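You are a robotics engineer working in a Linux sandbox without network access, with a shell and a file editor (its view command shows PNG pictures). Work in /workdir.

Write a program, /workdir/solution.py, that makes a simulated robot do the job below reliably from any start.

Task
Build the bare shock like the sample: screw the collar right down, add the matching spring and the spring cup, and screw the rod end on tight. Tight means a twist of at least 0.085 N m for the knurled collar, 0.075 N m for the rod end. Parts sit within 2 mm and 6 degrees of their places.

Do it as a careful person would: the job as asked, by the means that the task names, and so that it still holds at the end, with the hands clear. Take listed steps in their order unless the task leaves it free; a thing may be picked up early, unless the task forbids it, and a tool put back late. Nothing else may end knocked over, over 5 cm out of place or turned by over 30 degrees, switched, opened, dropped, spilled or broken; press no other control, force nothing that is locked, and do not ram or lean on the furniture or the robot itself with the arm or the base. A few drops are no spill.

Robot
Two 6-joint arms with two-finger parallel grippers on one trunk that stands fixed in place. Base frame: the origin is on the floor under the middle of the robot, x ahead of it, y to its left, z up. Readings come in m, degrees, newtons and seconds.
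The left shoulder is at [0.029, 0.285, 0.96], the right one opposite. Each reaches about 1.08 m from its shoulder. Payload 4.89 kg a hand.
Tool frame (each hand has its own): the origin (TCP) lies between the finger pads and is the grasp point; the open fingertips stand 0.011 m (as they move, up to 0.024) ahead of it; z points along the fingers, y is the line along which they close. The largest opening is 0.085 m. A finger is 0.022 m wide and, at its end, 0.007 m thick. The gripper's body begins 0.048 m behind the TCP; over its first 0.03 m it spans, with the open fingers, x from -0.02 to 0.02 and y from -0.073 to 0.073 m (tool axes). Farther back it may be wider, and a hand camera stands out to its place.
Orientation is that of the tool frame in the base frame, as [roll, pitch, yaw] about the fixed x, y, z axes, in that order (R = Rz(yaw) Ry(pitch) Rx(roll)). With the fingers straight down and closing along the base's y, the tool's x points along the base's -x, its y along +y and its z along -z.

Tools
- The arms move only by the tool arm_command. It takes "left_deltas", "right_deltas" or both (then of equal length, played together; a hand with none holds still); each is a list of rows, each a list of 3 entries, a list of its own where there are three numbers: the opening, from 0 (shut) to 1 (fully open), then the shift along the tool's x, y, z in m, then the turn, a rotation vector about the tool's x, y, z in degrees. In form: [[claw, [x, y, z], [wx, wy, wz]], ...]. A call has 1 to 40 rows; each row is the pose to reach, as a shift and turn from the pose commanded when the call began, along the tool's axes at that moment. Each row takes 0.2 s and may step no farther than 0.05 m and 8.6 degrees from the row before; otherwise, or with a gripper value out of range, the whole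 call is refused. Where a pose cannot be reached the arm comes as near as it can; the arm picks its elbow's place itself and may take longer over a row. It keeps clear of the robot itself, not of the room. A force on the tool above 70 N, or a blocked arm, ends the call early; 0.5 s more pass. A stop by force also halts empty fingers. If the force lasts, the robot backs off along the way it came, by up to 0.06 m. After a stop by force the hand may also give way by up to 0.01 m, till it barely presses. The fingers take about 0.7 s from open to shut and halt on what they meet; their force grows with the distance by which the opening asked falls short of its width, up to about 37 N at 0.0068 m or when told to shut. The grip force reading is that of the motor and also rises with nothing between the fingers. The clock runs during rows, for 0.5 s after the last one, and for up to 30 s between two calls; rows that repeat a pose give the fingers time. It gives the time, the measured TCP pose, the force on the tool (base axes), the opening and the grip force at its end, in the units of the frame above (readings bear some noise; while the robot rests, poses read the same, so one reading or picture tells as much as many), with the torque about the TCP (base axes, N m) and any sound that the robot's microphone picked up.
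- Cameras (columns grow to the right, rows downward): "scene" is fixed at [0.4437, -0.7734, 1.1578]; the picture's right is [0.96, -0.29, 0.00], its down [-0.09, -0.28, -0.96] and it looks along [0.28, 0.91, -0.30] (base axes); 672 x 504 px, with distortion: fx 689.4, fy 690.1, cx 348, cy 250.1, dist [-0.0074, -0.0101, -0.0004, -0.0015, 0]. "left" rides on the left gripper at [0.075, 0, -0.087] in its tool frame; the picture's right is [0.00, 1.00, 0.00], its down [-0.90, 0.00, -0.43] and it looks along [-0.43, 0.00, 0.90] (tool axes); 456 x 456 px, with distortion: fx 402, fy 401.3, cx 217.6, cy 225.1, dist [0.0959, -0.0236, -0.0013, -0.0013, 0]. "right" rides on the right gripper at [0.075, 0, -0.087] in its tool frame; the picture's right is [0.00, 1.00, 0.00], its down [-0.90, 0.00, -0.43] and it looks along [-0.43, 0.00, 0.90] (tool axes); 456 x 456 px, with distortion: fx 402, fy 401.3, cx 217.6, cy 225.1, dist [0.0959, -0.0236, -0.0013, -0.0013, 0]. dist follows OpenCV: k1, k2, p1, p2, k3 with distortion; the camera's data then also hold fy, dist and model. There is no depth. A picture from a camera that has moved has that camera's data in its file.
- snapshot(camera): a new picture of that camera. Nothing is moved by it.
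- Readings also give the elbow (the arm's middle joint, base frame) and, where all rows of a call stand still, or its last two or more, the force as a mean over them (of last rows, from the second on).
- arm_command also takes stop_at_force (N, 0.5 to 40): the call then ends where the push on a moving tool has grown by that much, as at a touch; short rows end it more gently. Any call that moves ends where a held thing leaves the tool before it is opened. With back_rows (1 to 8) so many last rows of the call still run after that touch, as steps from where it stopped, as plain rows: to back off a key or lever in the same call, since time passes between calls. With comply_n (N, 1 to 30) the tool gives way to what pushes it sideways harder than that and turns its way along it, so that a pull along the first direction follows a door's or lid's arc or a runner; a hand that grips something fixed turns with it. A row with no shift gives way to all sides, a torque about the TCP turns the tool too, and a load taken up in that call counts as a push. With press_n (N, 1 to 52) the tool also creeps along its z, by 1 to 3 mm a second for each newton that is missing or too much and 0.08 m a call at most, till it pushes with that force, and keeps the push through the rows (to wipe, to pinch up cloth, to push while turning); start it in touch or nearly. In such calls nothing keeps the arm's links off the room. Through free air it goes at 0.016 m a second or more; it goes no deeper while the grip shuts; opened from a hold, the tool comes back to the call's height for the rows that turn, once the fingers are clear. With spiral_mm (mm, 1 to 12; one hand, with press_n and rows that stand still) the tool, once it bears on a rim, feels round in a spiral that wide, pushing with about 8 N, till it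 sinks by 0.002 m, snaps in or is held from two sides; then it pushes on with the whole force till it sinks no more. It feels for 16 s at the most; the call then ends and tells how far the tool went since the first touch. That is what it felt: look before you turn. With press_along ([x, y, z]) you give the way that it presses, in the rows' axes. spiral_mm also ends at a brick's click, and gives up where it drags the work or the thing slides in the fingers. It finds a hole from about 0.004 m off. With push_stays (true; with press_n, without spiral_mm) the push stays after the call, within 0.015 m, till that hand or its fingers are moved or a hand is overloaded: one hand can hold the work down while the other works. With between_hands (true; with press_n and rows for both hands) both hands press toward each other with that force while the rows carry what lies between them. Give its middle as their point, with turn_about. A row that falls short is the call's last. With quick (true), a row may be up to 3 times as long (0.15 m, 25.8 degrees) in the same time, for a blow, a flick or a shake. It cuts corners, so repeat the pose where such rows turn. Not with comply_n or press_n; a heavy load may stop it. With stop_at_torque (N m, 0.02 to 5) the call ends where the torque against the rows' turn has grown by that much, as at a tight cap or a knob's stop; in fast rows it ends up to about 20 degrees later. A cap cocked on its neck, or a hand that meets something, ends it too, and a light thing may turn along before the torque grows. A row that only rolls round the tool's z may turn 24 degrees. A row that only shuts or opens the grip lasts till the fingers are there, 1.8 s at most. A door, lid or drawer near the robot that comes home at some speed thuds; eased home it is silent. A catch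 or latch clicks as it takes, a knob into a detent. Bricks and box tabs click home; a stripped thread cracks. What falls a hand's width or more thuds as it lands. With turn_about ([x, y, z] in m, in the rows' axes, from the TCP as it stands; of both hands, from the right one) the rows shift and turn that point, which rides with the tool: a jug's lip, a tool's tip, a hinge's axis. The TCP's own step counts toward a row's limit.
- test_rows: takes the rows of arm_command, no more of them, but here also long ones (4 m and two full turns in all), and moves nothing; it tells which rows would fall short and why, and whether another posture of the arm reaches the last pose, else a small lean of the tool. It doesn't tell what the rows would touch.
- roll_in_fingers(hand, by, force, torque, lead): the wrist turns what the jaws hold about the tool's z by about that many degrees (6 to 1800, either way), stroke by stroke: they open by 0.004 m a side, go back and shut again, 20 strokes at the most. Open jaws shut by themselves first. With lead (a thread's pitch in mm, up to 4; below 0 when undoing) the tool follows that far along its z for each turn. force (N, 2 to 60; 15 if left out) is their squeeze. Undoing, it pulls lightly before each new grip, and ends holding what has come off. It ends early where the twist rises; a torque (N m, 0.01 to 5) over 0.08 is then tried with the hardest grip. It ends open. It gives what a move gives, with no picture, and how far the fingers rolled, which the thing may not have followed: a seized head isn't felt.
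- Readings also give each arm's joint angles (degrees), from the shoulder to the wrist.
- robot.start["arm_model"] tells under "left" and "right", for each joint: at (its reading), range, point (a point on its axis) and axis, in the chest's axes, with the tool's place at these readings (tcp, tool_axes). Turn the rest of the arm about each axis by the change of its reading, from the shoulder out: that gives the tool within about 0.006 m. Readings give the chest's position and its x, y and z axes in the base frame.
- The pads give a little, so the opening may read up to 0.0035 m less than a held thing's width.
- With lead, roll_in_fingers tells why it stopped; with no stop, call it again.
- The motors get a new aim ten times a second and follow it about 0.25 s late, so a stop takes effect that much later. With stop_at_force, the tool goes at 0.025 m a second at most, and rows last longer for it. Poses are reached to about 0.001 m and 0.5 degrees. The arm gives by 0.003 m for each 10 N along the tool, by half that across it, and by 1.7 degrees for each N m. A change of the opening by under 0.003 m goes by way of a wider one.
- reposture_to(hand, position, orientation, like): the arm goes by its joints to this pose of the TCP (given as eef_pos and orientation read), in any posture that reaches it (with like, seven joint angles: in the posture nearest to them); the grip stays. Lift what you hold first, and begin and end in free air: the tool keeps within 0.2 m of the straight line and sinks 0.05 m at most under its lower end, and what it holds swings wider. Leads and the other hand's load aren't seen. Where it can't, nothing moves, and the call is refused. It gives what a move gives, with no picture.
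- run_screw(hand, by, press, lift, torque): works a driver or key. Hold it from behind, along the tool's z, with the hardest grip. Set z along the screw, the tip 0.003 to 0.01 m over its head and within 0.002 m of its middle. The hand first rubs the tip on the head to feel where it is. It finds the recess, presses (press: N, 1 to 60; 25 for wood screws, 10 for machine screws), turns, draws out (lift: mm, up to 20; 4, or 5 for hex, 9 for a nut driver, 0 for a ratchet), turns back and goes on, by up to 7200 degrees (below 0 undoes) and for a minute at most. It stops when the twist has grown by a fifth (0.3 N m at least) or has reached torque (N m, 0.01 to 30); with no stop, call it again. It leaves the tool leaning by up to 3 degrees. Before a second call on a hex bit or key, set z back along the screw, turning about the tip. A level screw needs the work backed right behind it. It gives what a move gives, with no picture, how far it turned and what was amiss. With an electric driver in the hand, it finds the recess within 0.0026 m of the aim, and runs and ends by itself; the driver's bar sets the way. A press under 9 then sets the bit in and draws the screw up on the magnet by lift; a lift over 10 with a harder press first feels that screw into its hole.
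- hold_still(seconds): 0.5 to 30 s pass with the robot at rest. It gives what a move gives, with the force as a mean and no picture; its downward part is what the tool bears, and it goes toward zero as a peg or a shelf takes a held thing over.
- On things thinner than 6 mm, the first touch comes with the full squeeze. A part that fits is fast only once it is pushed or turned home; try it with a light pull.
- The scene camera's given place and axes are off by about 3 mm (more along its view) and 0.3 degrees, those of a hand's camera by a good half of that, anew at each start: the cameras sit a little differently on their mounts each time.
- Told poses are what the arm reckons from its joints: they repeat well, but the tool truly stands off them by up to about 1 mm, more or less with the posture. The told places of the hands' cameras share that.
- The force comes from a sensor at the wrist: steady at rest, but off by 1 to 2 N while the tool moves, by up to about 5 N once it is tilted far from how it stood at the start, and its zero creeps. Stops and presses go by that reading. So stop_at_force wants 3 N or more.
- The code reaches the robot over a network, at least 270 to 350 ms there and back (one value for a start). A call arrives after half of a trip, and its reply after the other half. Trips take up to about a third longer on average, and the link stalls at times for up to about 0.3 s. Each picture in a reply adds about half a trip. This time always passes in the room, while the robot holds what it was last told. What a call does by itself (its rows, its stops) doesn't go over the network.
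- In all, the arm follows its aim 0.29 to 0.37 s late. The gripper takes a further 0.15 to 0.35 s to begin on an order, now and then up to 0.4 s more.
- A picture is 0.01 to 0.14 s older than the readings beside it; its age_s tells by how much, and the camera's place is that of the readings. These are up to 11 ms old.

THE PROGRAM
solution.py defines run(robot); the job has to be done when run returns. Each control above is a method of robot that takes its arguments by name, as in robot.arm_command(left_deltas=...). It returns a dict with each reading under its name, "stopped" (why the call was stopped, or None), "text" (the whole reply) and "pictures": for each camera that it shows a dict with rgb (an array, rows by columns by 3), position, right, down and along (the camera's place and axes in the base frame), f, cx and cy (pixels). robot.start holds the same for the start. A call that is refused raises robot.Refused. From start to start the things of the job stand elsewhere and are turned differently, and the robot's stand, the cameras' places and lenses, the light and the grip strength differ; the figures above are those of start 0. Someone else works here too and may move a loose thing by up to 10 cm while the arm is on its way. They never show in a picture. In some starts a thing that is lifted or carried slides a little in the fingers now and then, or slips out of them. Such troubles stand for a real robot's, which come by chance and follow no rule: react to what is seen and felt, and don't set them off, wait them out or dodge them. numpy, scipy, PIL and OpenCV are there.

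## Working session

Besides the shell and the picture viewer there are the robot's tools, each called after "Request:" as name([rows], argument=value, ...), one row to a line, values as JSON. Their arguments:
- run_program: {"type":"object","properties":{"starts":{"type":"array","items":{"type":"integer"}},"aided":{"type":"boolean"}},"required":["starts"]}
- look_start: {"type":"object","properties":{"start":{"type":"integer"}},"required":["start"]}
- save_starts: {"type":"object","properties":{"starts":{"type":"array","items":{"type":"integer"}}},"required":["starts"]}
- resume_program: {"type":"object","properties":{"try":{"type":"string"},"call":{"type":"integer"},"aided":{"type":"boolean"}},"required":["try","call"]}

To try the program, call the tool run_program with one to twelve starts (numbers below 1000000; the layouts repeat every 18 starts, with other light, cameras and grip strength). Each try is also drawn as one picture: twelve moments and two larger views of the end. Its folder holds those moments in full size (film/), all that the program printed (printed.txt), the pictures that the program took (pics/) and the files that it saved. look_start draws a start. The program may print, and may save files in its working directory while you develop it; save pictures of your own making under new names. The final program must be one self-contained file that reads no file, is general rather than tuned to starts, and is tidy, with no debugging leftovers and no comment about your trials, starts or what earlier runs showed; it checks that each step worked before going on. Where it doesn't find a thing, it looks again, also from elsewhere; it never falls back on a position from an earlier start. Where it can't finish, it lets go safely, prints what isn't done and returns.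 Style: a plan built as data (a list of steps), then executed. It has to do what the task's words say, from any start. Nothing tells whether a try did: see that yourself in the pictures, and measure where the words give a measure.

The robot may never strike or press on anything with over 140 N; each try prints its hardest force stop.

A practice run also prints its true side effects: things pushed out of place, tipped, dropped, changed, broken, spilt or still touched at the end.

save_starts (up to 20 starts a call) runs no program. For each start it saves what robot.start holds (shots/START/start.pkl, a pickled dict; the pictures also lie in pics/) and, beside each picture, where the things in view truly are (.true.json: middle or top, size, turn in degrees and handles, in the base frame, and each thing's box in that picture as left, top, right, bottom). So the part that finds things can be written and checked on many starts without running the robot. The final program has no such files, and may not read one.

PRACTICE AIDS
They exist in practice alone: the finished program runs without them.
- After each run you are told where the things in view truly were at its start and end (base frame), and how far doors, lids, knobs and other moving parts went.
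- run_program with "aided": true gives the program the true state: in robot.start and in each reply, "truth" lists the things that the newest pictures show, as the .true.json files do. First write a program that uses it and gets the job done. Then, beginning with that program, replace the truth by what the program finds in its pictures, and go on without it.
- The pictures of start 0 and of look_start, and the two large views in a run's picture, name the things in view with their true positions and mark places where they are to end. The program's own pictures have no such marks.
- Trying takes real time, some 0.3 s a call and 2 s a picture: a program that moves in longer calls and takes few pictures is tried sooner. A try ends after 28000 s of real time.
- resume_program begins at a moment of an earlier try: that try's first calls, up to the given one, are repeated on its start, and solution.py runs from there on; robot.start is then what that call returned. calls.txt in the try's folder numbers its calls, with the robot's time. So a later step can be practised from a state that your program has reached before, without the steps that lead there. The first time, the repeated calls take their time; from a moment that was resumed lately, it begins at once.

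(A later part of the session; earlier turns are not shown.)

```bash
cd /workdir; ls; ls dev; cat dev/mk.sh; wc -l dev/p_*.py
```

```text
dev
pics
runs
shots
solution.py
start0
cam.py
crop.py
d1.py
dimf.py
dims.py
dump.py
e1.py
e2.py
e3.py
e4.py
e5.py
e6.py
e7.py
e8.py
e9.py
ev.py
kin.py
lib0.py
mk.sh
mont.py
mounts.pkl
old_task.py.txt
p_bench.py
p_d1.py
p_debug.py
p_drop.py
p_find.py
p_fit.py
p_hand.py
p_head.py
p_shapes.py
p_task.py
p_view.py
p_x1.py
pics.py
rep.py
replay.py
slips.py
sub.py
tr.sh
turn.py
vt.py
#!/bin/bash
# mk.sh [debug] [extra...] : build /workdir/solution.py from the pieces
cd /workdir/dev; cat p_head.py p_hand.py p_view.py p_fit.py p_shapes.py p_find.py p_bench.py p_task.py > ../solution.py
for x in "$@"; do cat p_$x.py >> ../solution.py; done
python3 -m py_compile ../solution.py && wc -l ../solution.py; rm -rf ../__pycache__
  115 dev/p_bench.py
    1 dev/p_d1.py
   51 dev/p_debug.py
   35 dev/p_drop.py
  165 dev/p_find.py
  176 dev/p_fit.py
  175 dev/p_hand.py
   41 dev/p_head.py
   29 dev/p_shapes.py
  457 dev/p_task.py
   86 dev/p_view.py
   59 dev/p_x1.py
 1390 total
```

```bash
cd /workdir/dev; cat p_head.py p_hand.py
```

```text
"""Build the bare shock like the sample: collar, matching spring, spring cup, rod end."""
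from collections import namedtuple
from contextlib import suppress
from dataclasses import dataclass
from itertools import combinations_with_replacement, takewhile

import cv2
import numpy as np
from scipy import ndimage
from scipy.optimize import least_squares
from scipy.spatial.transform import Rotation

UP = np.array([0.0, 0.0, 1.0])


class Trouble(Exception):
    """A step did not work out."""


def unit(vector):
    vector = np.asarray(vector, float)
    return vector / np.linalg.norm(vector, axis=-1, keepdims=True)


def turned(axis, degrees):
    return Rotation.from_rotvec(unit(axis) * np.radians(degrees)).as_matrix()


def level(degrees):
    """The horizontal unit vector with this bearing."""
    return np.array([np.cos(np.radians(degrees)), np.sin(np.radians(degrees)), 0.0])


def wrap(degrees, period=360.0):
    return (degrees + period / 2) % period - period / 2


def at_height(point, z):
    return np.array([point[0], point[1], z])


# ---------------------------------------------------------------- the hands

FULL_OPENING = 0.085
TIP = 0.024             # the nearly shut fingertips stand this far ahead of the TCP
PAD = 0.011             # half the width of a finger
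LEANS = range(0, 31, 2)
WRIST_RANGE = 160.0     # the roll that is used to either side of the wrist's middle


class Pose(namedtuple("Pose", "tips heading lean")):
    """The point between the fingertips, the bearing that the camera faces, and the fingers' lean that way."""

    @property
    def axes(self):
        return turned(UP, self.heading) @ turned([0, 1, 0], -self.lean) @ np.diag([-1.0, 1.0, -1.0])

    @property
    def tcp(self):
        return self.tips - TIP * self.axes[:, 2]

    def shifted(self, by):
        return self._replace(tips=self.tips + by)

    def at(self, z):
        return self._replace(tips=at_height(self.tips, z))


def between(start, end, step=0.03, turn=8.0):
    """Poses in even steps from one pose to another, the last included."""
    swing, tilt = end.heading - start.heading, end.lean - start.lean
    count = max(1, int(np.ceil(max(np.linalg.norm(end.tips - start.tips) / step, np.hypot(swing, tilt) / turn))))
    return [Pose(start.tips + (end.tips - start.tips) * s, start.heading + swing * s, start.lean + tilt * s)
            for s in np.arange(1, count + 1) / count]


class Hand:
    """One arm with its gripper and camera, moved by absolute poses."""

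    def __init__(self, robot, side):
        self.robot, self.side, self.reading = robot, side, robot.start
        model = robot.start["arm_model"][side]
        points, across = np.array(model["point"]), np.array(model["axis"][1])
        self.base = points[0] + robot.start["chest position"]
        self.offset = (points[5] - points[0]) @ across
        self.span = sum(np.linalg.norm(np.cross(points[b] - points[a], across)) for a, b in ((1, 3), (3, 4)))
        tool = np.array(model["tool_axes"][2])
        self.tool_length = (model["tcp"] - points[5]) @ tool
        self.wrist_link = np.linalg.norm(np.cross(points[6] - points[5], tool))
        self.opening = min(self.width, FULL_OPENING)
        picture = robot.start["pictures"][side]
        left, _, right = np.linalg.svd([picture["right"], picture["down"], picture["along"]])
        self.mount = ((picture["position"] - self.read("eef_pos")) @ self.axes, left @ right @ self.axes)
        self.pose = self.aim = None
        self.take_measured()
        self.rest = Pose(self.base * [0, 1.25, 1] + [0.45, 0, 0.04], 0.0, 0.0)

    def read(self, name):
        return np.array(self.reading[f"{self.side}_{name}"], float)

    @property
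    def width(self):
        return float(self.read("grip_width"))

    @property
    def axes(self):
        return Rotation.from_euler("xyz", self.read("orientation"), degrees=True).as_matrix()

    @property
    def tips(self):
        return self.read("eef_pos") + TIP * self.axes[:, 2]

    @property
    def twist(self):
        """The torque that resists a clockwise turn; taken about the tool's z, it is free of the force's drift."""
        return -float(self.read("ft_torque") @ self.axes[:, 2] / -self.axes[2, 2])

    def azimuth(self, pose):
        """The bearing of the plane in which the arm bends."""
        wrist = pose.tcp - self.tool_length * pose.axes[:, 2] - self.base
        return np.degrees(np.arctan2(wrist[1], wrist[0]) - np.arcsin(self.offset / np.hypot(*wrist[:2])))

    def slack(self, pose):
        """How far the arm is from being stretched out in this pose."""
        tool, azimuth = pose.axes[:, 2], self.azimuth(pose)
        if abs(pose.heading - azimuth) > WRIST_RANGE + 5:
            return -1.0
        forearm_end = (pose.tcp - self.tool_length * tool
                       - self.wrist_link * unit(np.cross(tool, level(azimuth + 90))))
        return self.span - np.sqrt(np.sum((forearm_end - self.base) ** 2) - self.offset ** 2)

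    def outward(self, point):
        """The heading that points straight away from the arm's base."""
        return float(np.degrees(np.arctan2(point[1] - self.base[1], point[0] - self.base[0])))

    def take_measured(self):
        axes = self.axes
        pose = Pose(self.tips, *np.degrees(np.arctan2([-axes[0, 1], -axes[2, 0]], [axes[1, 1], -axes[2, 2]])))
        self.pose = pose._replace(heading=self.azimuth(pose) + wrap(pose.heading - self.azimuth(pose)))
        self.aim = (self.read("eef_pos"), axes)

    def play(self, rows, free=False, **options):
        """Run rows of (opening, pose); returns why they were stopped, if they were."""
        for first in range(0, len(rows), 40):
            place, axes = self.aim
            batch = rows[first:first + 40]
            deltas = [[float(np.clip(opening / FULL_OPENING, 0, 1)), (axes.T @ (pose.tcp - place)).tolist(),
                       np.degrees(Rotation.from_matrix(axes.T @ pose.axes).as_rotvec()).tolist()]
                      for opening, pose in batch]
            self.reading = self.robot.arm_command(**{f"{self.side}_deltas": deltas}, **options)
            self.opening, self.pose = batch[-1]
            self.aim = (self.pose.tcp, self.pose.axes)
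            if self.reading["stopped"] or "press_n" in options:
                self.take_measured()
                return self.reading["stopped"]
        place, axes = self.aim
        shift, turn = self.read("eef_pos") - place, Rotation.from_matrix(self.axes @ axes.T).as_rotvec()
        if np.linalg.norm(shift) > 0.008 or np.degrees(np.linalg.norm(turn)) > 4:
            self.take_measured()
            return "it fell short"
        if free:    # in free air the measured pose tells what is being commanded, which a stop leaves uncertain
            gain = 1.0 if np.linalg.norm(shift) > 0.0012 or np.linalg.norm(turn) > 0.01 else 0.5
            self.aim = (place + gain * shift, Rotation.from_rotvec(gain * turn).as_matrix() @ axes)
        return None

    def path(self, poses, step=0.03):
        path, last = [], self.pose
        for pose in poses:
            rolls = np.allclose(pose.tips, last.tips) and pose.lean == last.lean == 0 and abs(pose.heading - last.heading) > 30
            path += [last] + between(last, pose, step, 22.0) if rolls else between(last, pose, step, 7.5)
            last = pose
        return path

    def route(self, goal):
        """Poses that lead to a goal: straight, or by way of a place where the wrist is free to turn."""
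        if all(self.slack(pose) > 0 for pose in self.path([goal])):
            return [goal]
        near = at_height(self.base + 0.75 * level(self.outward(goal.tips)), goal.tips[2])
        return [Pose(near, self.pose.heading, 0), Pose(near, goal.heading, 0), goal]

    def move(self, *poses, opening=None, step=0.03, free=True):
        """Go through the poses, where nothing should be in the way."""
        opening = self.opening if opening is None else opening
        stopped = self.play([(opening, pose) for pose in self.path(poses, step) + [poses[-1]]], free)
        if stopped:
            raise Trouble(f"the {self.side} hand was stopped: {stopped}")

    def feel(self, pose, force, step=0.005):
        """Go toward a pose until something pushes back; returns whether something did."""
        return bool(self.play([(self.opening, row) for row in self.path([pose], step) + [pose]], stop_at_force=force))

    def grip(self, opening):
        self.play([(opening, self.pose)])

    @property
    def grips_something(self):
        return self.width > self.opening + 0.002

    def release(self):
        if self.grips_something:
            self.grip(self.width + 0.009)

    def reaches(self, pose):
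        return self.slack(pose) > 0.008

    def least_lean(self, tips, heading=None):
        """The pose at this point that is the most upright within reach, if there is one."""
        heading = self.outward(tips) if heading is None else heading
        return next((pose for pose in (Pose(tips, heading, lean) for lean in LEANS) if self.reaches(pose)), None)

    def snapshot(self):
        return self.robot.snapshot(camera=self.side)["pictures"][self.side]

    def look(self, picture=None):
        return View(picture or self.snapshot(), self.mount, self.read("eef_pos"), self.axes, self.width)
```

```bash
cd /workdir/dev; cat p_task.py
```

```text
# ---------------------------------------------------------------- the work

CARRY = 0.13            # the fingertips' height over the table on the way: above both shocks
NEAR = 0.055            # their height for a close look at a loose part
PRESS = 0.0035          # the arm is aimed this much lower while it screws, which keeps the stand from turning along
LOOKOUTS = [(0.77, 0.12, 0), (0.77, -0.07, 0), (0.70, 0.27, 0), (0.70, -0.20, 0), (0.66, 0.03, 0),
            (0.82, 0.17, -50), (0.82, -0.12, 60), (0.74, 0.05, -75), (0.74, -0.03, 75)]      # x, y, heading

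# A part that has fallen over is taken at one lean, with the fingertips so far ahead of its middle, and let go at another.
Righting = namedtuple("Righting", "take_lean ahead leave_lean")
RIGHTING = {"lying": Righting(30, -0.0015, -60), "upturned": Righting(48, 0.0075, -68)}

Hold = namedtuple("Hold", "part foot origin")       # foot: from the fingertips, with the heading taken as zero


def rights(sighting, lean):
    """Whether a grasp at this lean is one that rights a fallen part."""
    return sighting.rest in RIGHTING and lean == RIGHTING[sighting.rest].take_lean


class Builder:
    """Does the steps of the plan with whichever hand suits each of them."""

    def __init__(self, robot):
        self.robot, self.bench = robot, Bench()
        self.hands = [Hand(robot, "left"), Hand(robot, "right")]
        self.hand = self.hold = None
        self.tables = {}            # the table's height as each hand's camera measures it
        self.failed = []            # poses that were of no use, each with the turn that leads to a like one
        self.brought = set()        # the parts that have been carried toward the shock
        self.turns = {}             # how far each part has been screwed on
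        self.last_heading = 0.0     # with which the newest part on the shock was let go

    # ---- getting about

    def height(self, above):
        return self.bench.table + above

    def rise(self):
        hand = self.hand
        if hand.pose.tips[2] < self.height(CARRY) - 0.003:
            hand.move(hand.pose.at(self.height(CARRY)), step=0.02)

    def descend(self, pose):
        """Go down among things, ready to stop at a touch."""
        if self.hand.feel(pose, 6) and self.hand.tips[2] > pose.tips[2] + 0.002:
            self.failed.append((pose, 180))
            raise Trouble("the hand met something on its way down")

    def before_work(self, hand, point):
        """A pose well above the table by way of which a hand comes to a point, or leaves it."""
        tips = np.array([max(point[0] - 0.12, hand.rest.tips[0]), point[1], max(point[2], self.height(0.2))])
        return Pose(tips, hand.outward(tips), 10.0)

    def park(self):
        if self.hand:
            self.rise()
            hand = self.hand
            hand.move(*hand.route(self.before_work(hand, hand.pose.tips)), hand.rest, step=0.04)
            self.hand = None

    def travel(self, hand, goal, opening=None):
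        """Bring a hand to a pose over the work, with the other hand out of its way."""
        if hand is self.hand:
            self.rise()
        else:
            self.park()
            self.hand = hand
            self.bench.table = self.tables.get(hand, self.bench.table)
            hand.move(self.before_work(hand, goal.tips), opening=opening, step=0.04)
        hand.move(*hand.route(goal), opening=opening)

    # ---- looking

    def calibrate_cameras(self):
        for hand in self.hands:
            pictures = [self.robot.start["pictures"][hand.side]] if hand.width > FULL_OPENING - 0.001 else []
            hand.move(hand.rest, opening=FULL_OPENING, step=0.04)
            mount, share = calibrate(hand.mount, pictures + [hand.snapshot()])
            if share < 0.6:
                raise Trouble(f"the {hand.side} camera does not show its fingers clearly")
            hand.mount = mount

    def search(self, found, first=()):
        """Look down from one place after another until found() says so."""
        for x, y, heading in [*first, *LOOKOUTS]:
            if found():
                return
            tips = np.array([x, y, self.height(0.22)])
            hand = max(self.hands, key=lambda hand: hand.slack(Pose(tips, heading, 0)) + 0.04 * (hand is self.hand))
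            pose = hand.least_lean(tips, heading)
            if pose:
                self.travel(hand, pose, opening=FULL_OPENING)
                view = hand.look()
                self.bench.note_stands(view)
                self.bench.note_parts(view)
        if not found():
            raise Trouble("not everything that is needed can be seen")

    def survey(self):
        bench = self.bench
        self.search(lambda: bench.stand and bench.sample and all(part in bench.loose for part in PARTS))

    def refit_stand(self, view):
        bench, first = self.bench, self.hand not in self.tables
        guess = bench.stand._replace(place=at_height(bench.stand.place, bench.table))
        fits = (fit_stand(view, guess._replace(yaw=guess.yaw + turn), solids_of(bench.fitted), 0.003 if first else 0.0001)
                for turn in (0, -6, -12, 6, -18, -24, -30, -36))
        stand = next((stand for stand, share in fits if share > 0.62), None)
        if stand:
            bench.stand = stand
            bench.table = self.tables.setdefault(self.hand, stand.place[2])
        return stand is not None

    def look_at_stand(self, hand, lean=None, opening=None):
        """Hover over the shock and measure where it is; returns the picture."""
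        for _ in range(3):
            tips = at_height(self.bench.stand.place, self.height(CARRY))
            pose = hand.least_lean(tips) if lean is None else Pose(tips, hand.outward(tips), lean)
            if pose is None or hand.slack(pose) < 0:
                raise Trouble(f"the shock is out of the {hand.side} hand's reach")
            self.travel(hand, pose, opening=opening)
            view = hand.look()
            if self.hold:
                view.clear &= ~ndimage.binary_dilation(view.filled(self.held_foot() + self.hold.part.hull), iterations=3)
            if self.refit_stand(view):
                if np.hypot(*(self.bench.stand.place - tips)[:2]) < 0.008:
                    return view
            elif self.hold:
                raise Trouble("the stand is not where it was")
            else:
                old = self.bench.stand
                self.search(lambda: self.bench.stand is not old, [(old.place[0] - 0.08, old.place[1], 0)])
        raise Trouble("the stand cannot be measured")

    def shock_shows(self, feet):
        """Whether the shock, seen from one side or another, bears these parts with their feet at these heights."""
        hand = self.hand or self.hands[0]
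        for swing in (0, 35, -35):
            place = self.bench.stand.place
            heading = hand.outward(place) + swing
            pose = Pose(at_height(place - 0.04 * level(heading), self.height(CARRY)), heading, 26)
            if hand.reaches(pose):
                self.travel(hand, pose, opening=0.06)
                view = hand.look()
                self.refit_stand(view)
                if all(sits_at(view, part, at_height(self.bench.stand.place, self.height(z))) for part, z in feet.items()):
                    return True
        return False

    def look_at_part(self, part):
        """Find a loose part and see it from close by, with the hand ready to take it; returns the grasp."""
        bench = self.bench
        for _ in range(6):
            self.search(lambda: part in bench.loose)
            hand, grasp = self.choose_grasp(part)
            if hand not in self.tables:
                bench.note_parts(self.look_at_stand(hand, opening=0.06))
                continue
            before = bench.loose[part]
            above, opening = grasp.at(self.height(CARRY)), part.opening(before, grasp.heading)
            if before.rest == "upright":
                self.travel(hand, above, opening=opening)
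                self.descend(grasp.at(before.place[2] + NEAR))
            else:
                self.travel(hand, hand.least_lean(above.tips, above.heading) or above, opening=opening)
            if part in bench.note_parts(hand.look()):
                now = bench.loose[part]
                if part.unmoved(before, now):
                    return grasp.shifted(now.place - before.place)._replace(heading=grasp.heading + part.turn_between(before, now))
            else:
                bench.loose.pop(part, None)
                self.failed.append((grasp, 360))
                x, y = before.place[:2]
                self.search(lambda: part in bench.loose, [(x - 0.02, y, hand.outward(before.place))])
        raise Trouble(f"the {part.name} does not stay where it is seen")

    # ---- taking parts and setting them down

    def grasps(self, part, hand):
        """The headings and leans with which a hand can take a part, each with a measure of its drawbacks."""
        sighting = self.bench.loose[part]
        above, outward = at_height(sighting.place, self.height(CARRY)), hand.outward(sighting.place)
        if sighting.rest != "upright":
            lying, lean = sighting.rest == "lying", RIGHTING[sighting.rest].take_lean
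            for turn in range(0, 360, 90 if lying else 15):
                heading, endwise = outward + wrap(sighting.yaw + turn - outward), lying and turn % 180 > 0
                if not endwise and (turn == 180 or part is not ROD_END):
                    yield heading, lean, 0.02 * abs(heading - outward)
                steepest = hand.least_lean(above, heading)
                if steepest and steepest.lean < lean:
                    yield heading, steepest.lean, 8 + 3 * endwise + 0.3 * steepest.lean
            return
        at_shock = hand.least_lean(at_height(self.bench.stand.place, above[2]))
        swings = [(swing, 0) for swing in range(-150, 151, 15)]
        if part is ROD_END:
            swings = [(wrap(sighting.yaw - outward, 180) + turn + skew, abs(skew) / 8 + 4 * (turn % 180 > 0))
                      for turn in range(-180, 181, 90) for skew in (-12, 0, 12)]
        for swing, drawback in swings:
            steepest = hand.least_lean(above, outward + swing)
            if steepest and at_shock:
                lean = max(steepest.lean, at_shock.lean)
                yield steepest.heading, lean, drawback + 0.3 * lean + 0.015 * abs(swing)

    def suits(self, hand, pose):
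        """Whether a hand can go down to a pose. With a steep lean its wrist comes low, so it must trail off the table."""
        trails = abs(pose.lean) <= 30 or level(pose.heading)[0] * np.sign(pose.lean) > 0.85
        return trails and hand.reaches(pose) and hand.reaches(pose.at(self.height(CARRY)))

    def merit(self, pose, opening, obstacles):
        """How well a pose keeps clear of things, and of the poses that were of no use."""
        tried = sum(np.hypot(*(pose.tips - other.tips)[:2]) < 0.02 and abs(wrap(pose.heading - other.heading, period)) < 35
                    for other, period in self.failed)
        return np.interp(clearance(pose, opening, obstacles), [0, 0.008, 0.02], [0, 15, 19]) - 15 * tried

    def choose_grasp(self, part):
        sighting = self.bench.loose[part]
        obstacles, options = self.bench.obstacles(sighting.place, part), []
        for hand in self.hands:
            for heading, lean, drawback in self.grasps(part, hand):
                lowest = PAD * np.sin(np.radians(lean)) - 0.0003
                pose = Pose(sighting.place + UP * max(lowest, part.hold * (sighting.rest == "upright")), heading, lean)
                if rights(sighting, lean):
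                    pose = pose.shifted(RIGHTING[sighting.rest].ahead * level(heading))
                if self.suits(hand, pose):
                    merit = self.merit(pose, part.opening(sighting, heading), obstacles) - drawback + 1.5 * (hand is self.hand)
                    options.append((merit, hand, pose))
        if not options:
            raise Trouble(f"the {part.name} is out of reach")
        return max(options, key=lambda option: option[0])[1:]

    def choose_landing(self, part, sighting, grasp):
        """Where to set down a fallen part: on its foot, or else as it lay, but so that it can be righted next."""
        hand, spots, options = self.hand, self.bench.spots(), []
        lean, above, turn = grasp.lean, grasp.tips[2] - sighting.place[2], sighting.yaw - grasp.heading
        if rights(sighting, lean):
            lean, above, turn = RIGHTING[sighting.rest].leave_lean, 0.02 if part is CUP else part.height / 2 + 0.0015, 0
            # The forearm then comes as low as the table, so it has to stay in front of it.
            spots = [spot for spot in spots if spot[0] < np.min(spots, axis=0)[0] + 0.05]
        for spot in spots:
            obstacles = self.bench.obstacles(spot)
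            room = np.hypot(*(obstacles - spot)[:, :2].T).min(initial=0.05)
            for swing in range(-160, 161, 10):
                pose = Pose(spot + UP * above, hand.outward(spot) + swing, lean)
                if abs(wrap(pose.heading + turn)) >= 140 and self.suits(hand, pose):
                    options.append((self.merit(pose, hand.width + 0.011, obstacles) + 500 * room, pose))
        if not options:
            raise Trouble(f"there is no place to set the {part.name} down")
        return max(options, key=lambda option: option[0])[1]

    def held_foot(self):
        return self.hand.tips + turned(UP, self.hand.pose.heading) @ self.hold.foot

    def check_grip(self, part, upright=True):
        if not self.hand.grips_something or upright and self.hand.width > part.width + 0.0045:
            self.hold = None
            raise Trouble(f"the {part.name} is not between the fingers")

    def set_down(self, pose):
        hand = self.hand
        self.travel(hand, pose.at(self.height(CARRY)))
        hand.feel(pose.shifted(-UP * 0.003), 4)
        self.check_grip(self.hold.part, upright=False)
        if hand.tips[2] > pose.tips[2] + 0.012:
            self.failed.append((pose, 180))
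            raise Trouble("the hand met something on its way down")
        hand.move(hand.pose.shifted(UP * 0.001), free=False)
        self.hold = None
        hand.release()
        self.rise()

    def take(self, part):
        """Get a part into the fingers upright; one that has fallen over is first set on its foot."""
        for _ in range(5):
            grasp = self.look_at_part(part)
            hand, sighting = self.hand, self.bench.loose[part]
            hand.move(grasp.at(hand.pose.tips[2]))
            self.descend(grasp)
            hand.grip(part.grip)
            del self.bench.loose[part]
            if not hand.grips_something:
                self.failed.append((grasp, 180))
            self.check_grip(part, sighting.rest == "upright")
            self.hold = Hold(part, turned(UP, -hand.pose.heading) @ (sighting.place - hand.tips) * [1, 0, 1], grasp)
            if sighting.rest == "upright":
                return
            landing = self.choose_landing(part, sighting, grasp)
            self.set_down(landing)
            x, y = landing.tips[:2]
            self.search(lambda: part in self.bench.loose, [(x - 0.02, y, 0)])
        raise Trouble(f"the {part.name} does not stay on its foot")

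    # ---- putting parts on

    def bears(self, part, foot):
        """Look whether the shock bears a part at this height, over the parts before it, and note the answer."""
        below = PARTS[:PARTS.index(part)]
        self.bench.fitted = below + [part]
        if not self.shock_shows({**{other: other.home for other in below}, part: foot}):
            self.bench.fitted = below
        return part in self.bench.fitted

    def put_on(self, part):
        if part in self.brought and self.bears(part, part.seat):
            return
        self.take(part)
        self.brought.add(part)
        self.turns.pop(part, None)
        hand = self.hand
        self.look_at_stand(hand, self.hold.origin.lean)
        self.check_grip(part)
        axis = self.bench.stand.place

        def with_foot_at(z):
            return hand.pose._replace(tips=at_height(axis, self.height(z)) - (self.held_foot() - hand.tips))

        def push_home():
            hand.feel(with_foot_at(part.seat - 0.004), 8, step=0.002)
            self.check_grip(part)
            return self.held_foot()[2] < self.height(part.seat + 0.0015)

        for _ in range(3):
            hand.move(with_foot_at(part.entry + 0.012), with_foot_at(part.entry + 0.006), step=0.012)
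            if np.hypot(*(self.held_foot() - axis)[:2]) < 0.0004:
                break
        if not push_home():
            hand.play([(hand.opening, hand.pose)] * 4, press_n=5, spiral_mm=3, press_along=(hand.axes.T @ -UP).tolist())
            if not push_home():
                raise Trouble(f"the {part.name} does not go on")
        self.hold, self.last_heading = None, hand.pose.heading
        hand.release()
        if not self.bears(part, part.seat):
            raise Trouble(f"the {part.name} is not seen on the shock")

    # ---- screwing

    def stroke(self, hand, tips, opening):
        """The lean, and the first and last heading, of the longest clockwise stroke round the shock's axis."""
        obstacles = self.bench.obstacles(tips, self.bench.stand)
        obstacles, outward = obstacles[obstacles[:, 2] > self.height(0.03)], hand.outward(tips)

        def limit(lean, way):
            poses = (Pose(tips, outward + swing * way, lean) for swing in range(5, 180, 5))
            free = takewhile(lambda pose: hand.reaches(pose) and clearance(pose, opening, obstacles) > 0.004, poses)
            return outward + 5 * way * len(list(free))

        for lean in (0, 8, 12, 16, 20, 24, 28):
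            if hand.reaches(Pose(tips, outward, lean)):
                first, last = limit(lean, 1), limit(lean, -1)
                spare = (first - last + 0.1) % 90
                if first - last > 89:
                    return lean, first - spare / 2, last + spare / 2
        return None

    def turn_part(self, part, last, twists, zero):
        """Turn the gripped part on to a heading, in ever smaller steps toward its seat; returns whether it is tight."""
        hand, thread = self.hand, part.thread
        while hand.pose.heading > last + 1:
            angle = hand.pose.heading - last
            if max(twists[-2:], default=0) > 0.06:
                angle = min(angle, thread.nudge)
            else:
                angle = min(angle, max(thread.step, 360 * (thread.turns - 0.75 - self.turns[part])))
            self.turns[part] += angle / 360
            hand.move(hand.pose._replace(heading=hand.pose.heading - angle), free=False)
            twists.append(hand.twist - zero)
            loaded = sum(twist > 0.07 for twist in twists[-30:])
            if len(twists) > 2 and np.mean(twists[-3:]) > thread.tight + (0.055 if loaded < 10 else 0.035):
                return True
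            if loaded > 20 or self.turns[part] > thread.turns + 3:
                raise Trouble(f"the {part.name} turns without getting tight")
        return False

    def screw(self, part):
        bench, thread, gap = self.bench, part.thread, part.width + 0.01
        if part in self.turns:
            self.put_on(part)
        self.turns.setdefault(part, 0.0)

        def tips():
            foot = max(part.home, part.seat - thread.pitch * self.turns[part])
            return at_height(bench.stand.place, self.height(foot + thread.hold))

        strokes = {hand: self.stroke(hand, tips(), gap) for hand in self.hands}
        hand = min(self.hands, key=lambda hand: strokes[hand][0] - (hand is self.hand) if strokes[hand] else 99)
        if strokes[hand] is None:
            raise Trouble("neither hand can turn round the shock")
        lean, first, last = strokes[hand]
        self.look_at_stand(hand, opening=gap)
        start = Pose(tips(), first - (first - self.last_heading) % 90, lean)
        self.travel(hand, start.at(self.height(CARRY)))
        self.descend(start)
        twists, idle, tight = [], [hand.twist], False
        while not tight:
            hand.move(start)
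            idle.append(hand.twist)
            hand.grip(part.grip)
            self.check_grip(part)
            hand.move(start.shifted(-UP * PRESS), free=False)
            tight = self.turn_part(part, last, twists, np.mean(idle))
            self.last_heading = hand.pose.heading
            hand.move(hand.pose._replace(tips=tips()), free=False)
            hand.grip(gap)
            start = Pose(tips(), first, lean)
        if not self.bears(part, part.home):
            raise Trouble(f"the {part.name} is not seen right down")
        print(f"The {part.name} is down and tight: {np.mean(twists[-3:]):.3f} N m after {self.turns[part]:.1f} turns.")

    # ---- ending

    def let_go(self):
        """Put back whatever is held and raise the hand."""
        hand = self.hand
        if hand is None:
            return
        hand.take_measured()
        if self.hold and hand.grips_something:
            self.set_down(self.hold.origin)
        self.hold = None
        hand.release()
        self.rise()


Step = namedtuple("Step", "what action arguments")

PLAN = [
    Step("set up the cameras", Builder.calibrate_cameras, ()),
    Step("find the stand, the sample and the parts", Builder.survey, ()),
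    Step("put the collar on", Builder.put_on, (COLLAR,)),
    Step("screw the collar right down", Builder.screw, (COLLAR,)),
    Step("put the matching spring on", Builder.put_on, (SPRING,)),
    Step("put the spring cup on", Builder.put_on, (CUP,)),
    Step("put the rod end on", Builder.put_on, (ROD_END,)),
    Step("screw the rod end tight", Builder.screw, (ROD_END,)),
]
TRIES = 8


def carry_out(builder, step):
    for _ in range(TRIES):
        try:
            step.action(builder, *step.arguments)
            return True
        except (Trouble, ValueError, builder.robot.Refused) as trouble:
            print(f"{step.what}: {trouble}")
            with suppress(Trouble, builder.robot.Refused):
                builder.let_go()
    return False


def run(robot):
    builder = Builder(robot)
    done = len(list(takewhile(lambda step: carry_out(builder, step), PLAN)))
    with suppress(Trouble, robot.Refused):
        builder.park()
    print("Not done: " + "; ".join(step.what for step in PLAN[done:]) if done < len(PLAN) else "The shock is built.")
```

```bash
cd /workdir/dev; cat p_x1.py p_debug.py
```

```text
# ================= practice only: twist of the rod end against its true turn
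def probe(self):
    bench, part = self.bench, ROD_END
    y = bench.stand.place[1]; mode = 'bare' if y < -0.01 else 'up' if y < .045 else 'stack'; print(mode)
    def truth():
        T = {t['name']: t for t in self.robot.snapshot(camera=self.hand.side)['truth']}
        return [(T[n]['yaw'] if n in T else np.nan) for n in ('rod end', 'spring cup', 'shock stand')], T['rod end']['centre'][2] if 'rod end' in T else 0, T
    if mode == 'bare': Builder.bears = lambda self, part, foot: True
    else:
        if mode == 'up':
            tp = Builder.turn_part
            def short(self, part, last, twists, zero):
                a = min(self.hand.pose.heading - last, 360 * (3.5 - self.turns[part])); self.turns[part] += a / 360
                self.hand.move(self.hand.pose._replace(heading=self.hand.pose.heading - a), free=False); twists.append(0); return self.turns[part] > 3.49
            Builder.turn_part = short
        for s in FULL[2:6]: assert _carry(self, s)
    self.put_on(part); hand = self.hand; gap = .021
    self.rise(); y0 = truth(); print('engaged', y0[:2], {k: v for k, v in y0[2].get('rod end', {}).items() if k != 'box'})
    turns = 0.0; begin = 4.7 if mode == 'up' else 5.85
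    tips = lambda: at_height(bench.stand.place, self.height(max(part.home, part.seat - .0007 * turns) + part.thread.hold))
    strokes = {h: self.stroke(h, tips(), gap) for h in self.hands}
    hand = min(self.hands, key=lambda h: strokes[h][0] - (h is self.hand) if strokes[h] else 99)
    lean, first, last = strokes[hand]; self.look_at_stand(hand, opening=gap)
    start = Pose(tips(), first - (first - self.last_heading) % 90, lean)
    self.travel(hand, start.at(self.height(CARRY))); self.descend(start); idle = []; done = False
    def go(p):
        keep = hand.play([(hand.opening, q) for q in hand.path([p]) + [p]])
        if keep == 'it fell short': hand.pose = p; hand.aim = AIM(hand, p)
        elif keep: raise Trouble(keep)
    AIM = lambda hand, p: (p.tcp, p.axes)
    def reading():
        tw = hand.twist - np.mean(idle); (r, c, s), z, T = truth()
        true = (y0[0][0] - y0[0][2]) - (r - s); ang = 360 * (turns - 6); true = ang + wrap(true - ang)
        return tw, s, z, '%.0f/%.2f%s ' % (true, tw, ' SOUND' if hand.reading.get('sound') else '')
    while not done:
        hand.move(start); idle.append(hand.twist); hand.grip(0)
        if hand.width > .01 and turns > begin - 1:
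            hand.grip(gap); start = start._replace(heading=start.heading - 90); hand.move(start); hand.grip(0)
        out = 'w%.4f ' % hand.width
        go(start.shifted(-UP * (.0035 if turns < begin - .8 else .013)))
        while hand.pose.heading > last + 1 and not done:
            a = min(hand.pose.heading - last, max(12 if mode != 'bare' else 3, 360 * (begin + .11 * (mode == 'bare') - turns)))
            go(hand.pose._replace(heading=hand.pose.heading - a)); turns += a / 360
            if turns > begin - .01:
                tw, s, z, text = reading(); out += text
                done = tw > (.45 if mode != 'bare' else .2) or abs(s + 90) > 20 or turns > 7.6
        if turns > begin - .01: print(out, 'F%.0f' % hand.read('ft_force')[2], 'z', z, 's', s + 90)
        if done:
            out = 'reverse '
            for a in [2] * 8 + [12] * (2 if mode == 'bare' else 8):
                if hand.pose.heading + a > first + 10: break
                go(hand.pose._replace(heading=hand.pose.heading + a)); turns -= a / 360; out += reading()[3]
            print(out)
        h = hand.pose.heading
        go(hand.pose._replace(tips=tips())); hand.grip(gap); start = Pose(tips(), first - (first - h) % 90, lean)
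TRIES = 1; FULL = list(PLAN); _carry = carry_out
PLAN[2:] = [Step("probe", probe, ())]


# ================= development only
import pickle as _pk, sys as _sys, traceback as _tb
_run = run
def run(robot):
    LOG = []; F = open('trace.txt', 'w'); T = {}; B = [None]
    def who():
        f = _sys._getframe(2); o = []
        while f and f.f_code.co_name != 'carry_out':
            if f.f_code.co_name not in ('play', 'snapshot', '<lambda>', 'wrapped'): o.append(f.f_code.co_name)
            f = f.f_back
        return '<'.join(o[:3])
    def wrapm(name):
        fn = getattr(robot, name)
        def wrapped(**k):
            r = fn(**k); n[0] += 1
            for t in r.get('truth', []): T[t['name']] = t
            b = B[0]
            if name == 'snapshot':
                h = next(h for h in b.hands if h.side == k['camera'])
                LOG.append(dict(r['pictures'][h.side], hand=(h.read('eef_pos'), h.axes, h.width), mount=h.mount, tag=who(), side=h.side, n=n[0], table=b.bench.table, stand=b.bench.stand and tuple(b.bench.stand),
                                sample=b.bench.sample and tuple(b.bench.sample), fitted=[p.name for p in b.bench.fitted], hold=b.hold and (b.hold.part.name, b.hold.foot), pose=tuple(h.pose), truth={t['name']: t for t in r.get('truth', [])}))
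                F.write('%d PIC#%d %s %s\n' % (n[0], len(LOG) - 1, who(), ' '.join('%s=%s/%s/%s' % (a[:8], t['centre'], t['yaw'], t['tilt']) for a, t in LOG[-1]['truth'].items() if a in ('knurled collar', 'blue coil spring', 'spring cup', 'rod end', 'shock stand'))))
            elif 'time' in r:
                s = 'left' if 'left_deltas' in k else 'right' if 'right_deltas' in k else b.hand.side
                A = Rotation.from_euler('xyz', r[s + '_orientation'], degrees=True).as_matrix(); tp = np.array(r[s + '_eef_pos']) + TIP * A[:, 2]
                F.write('%d t%.0f %s %s tips %.4f %.4f %.4f hd %.1f ln %.1f w %.4f F %s tw %.3f %s %s\n' % (n[0], r['time'], s[0], who(), *tp, np.degrees(np.arctan2(-A[0, 1], A[1, 1])), np.degrees(np.arctan2(-A[2, 0], -A[2, 2])), r[s + '_grip_width'], np.round(r[s + '_ft_force'], 1).tolist(),
                        float(np.array(r[s + '_ft_torque']) @ A[:, 2] / A[2, 2]), {a: v for a, v in k.items() if 'deltas' not in a and a != 'press_along'} or '', (r['stopped'] or '') + (' SOUND ' + str(r['sound']) if r.get('sound') else '')))
            F.flush(); return r
        setattr(robot, name, wrapped)
    n = [0]
    for m in ('arm_command', 'snapshot', 'hold_still'): wrapm(m)
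    init = Builder.__init__
    def new(self, r): init(self, r); B[0] = self
    Builder.__init__ = new
    for nm in ('move', 'feel', 'grip'):
        def mk(fn):
            def wrapped(self, *a, **k):
                before = B[0].hold
                r = fn(self, *a, **k)
                if B[0].hold or fn.__name__ == 'grip' and _sys._getframe(1).f_code.co_name == 'take': self.snapshot()
                return r
            return wrapped
        setattr(Hand, nm, mk(getattr(Hand, nm)))
    import builtins; pr = builtins.print
    globals()['print'] = lambda *a: (pr('[%d]' % n[0], *a), F.write('## ' + ' '.join(map(str, a)) + '\n'))
    globals()['note'] = lambda *a: F.write('# ' + ' '.join(map(str, a)) + '\n')
    try: _run(robot)
    except Exception: pr(_tb.format_exc()[-700:])
    _pk.dump(LOG, open('log.pkl', 'wb')); F.close()
```

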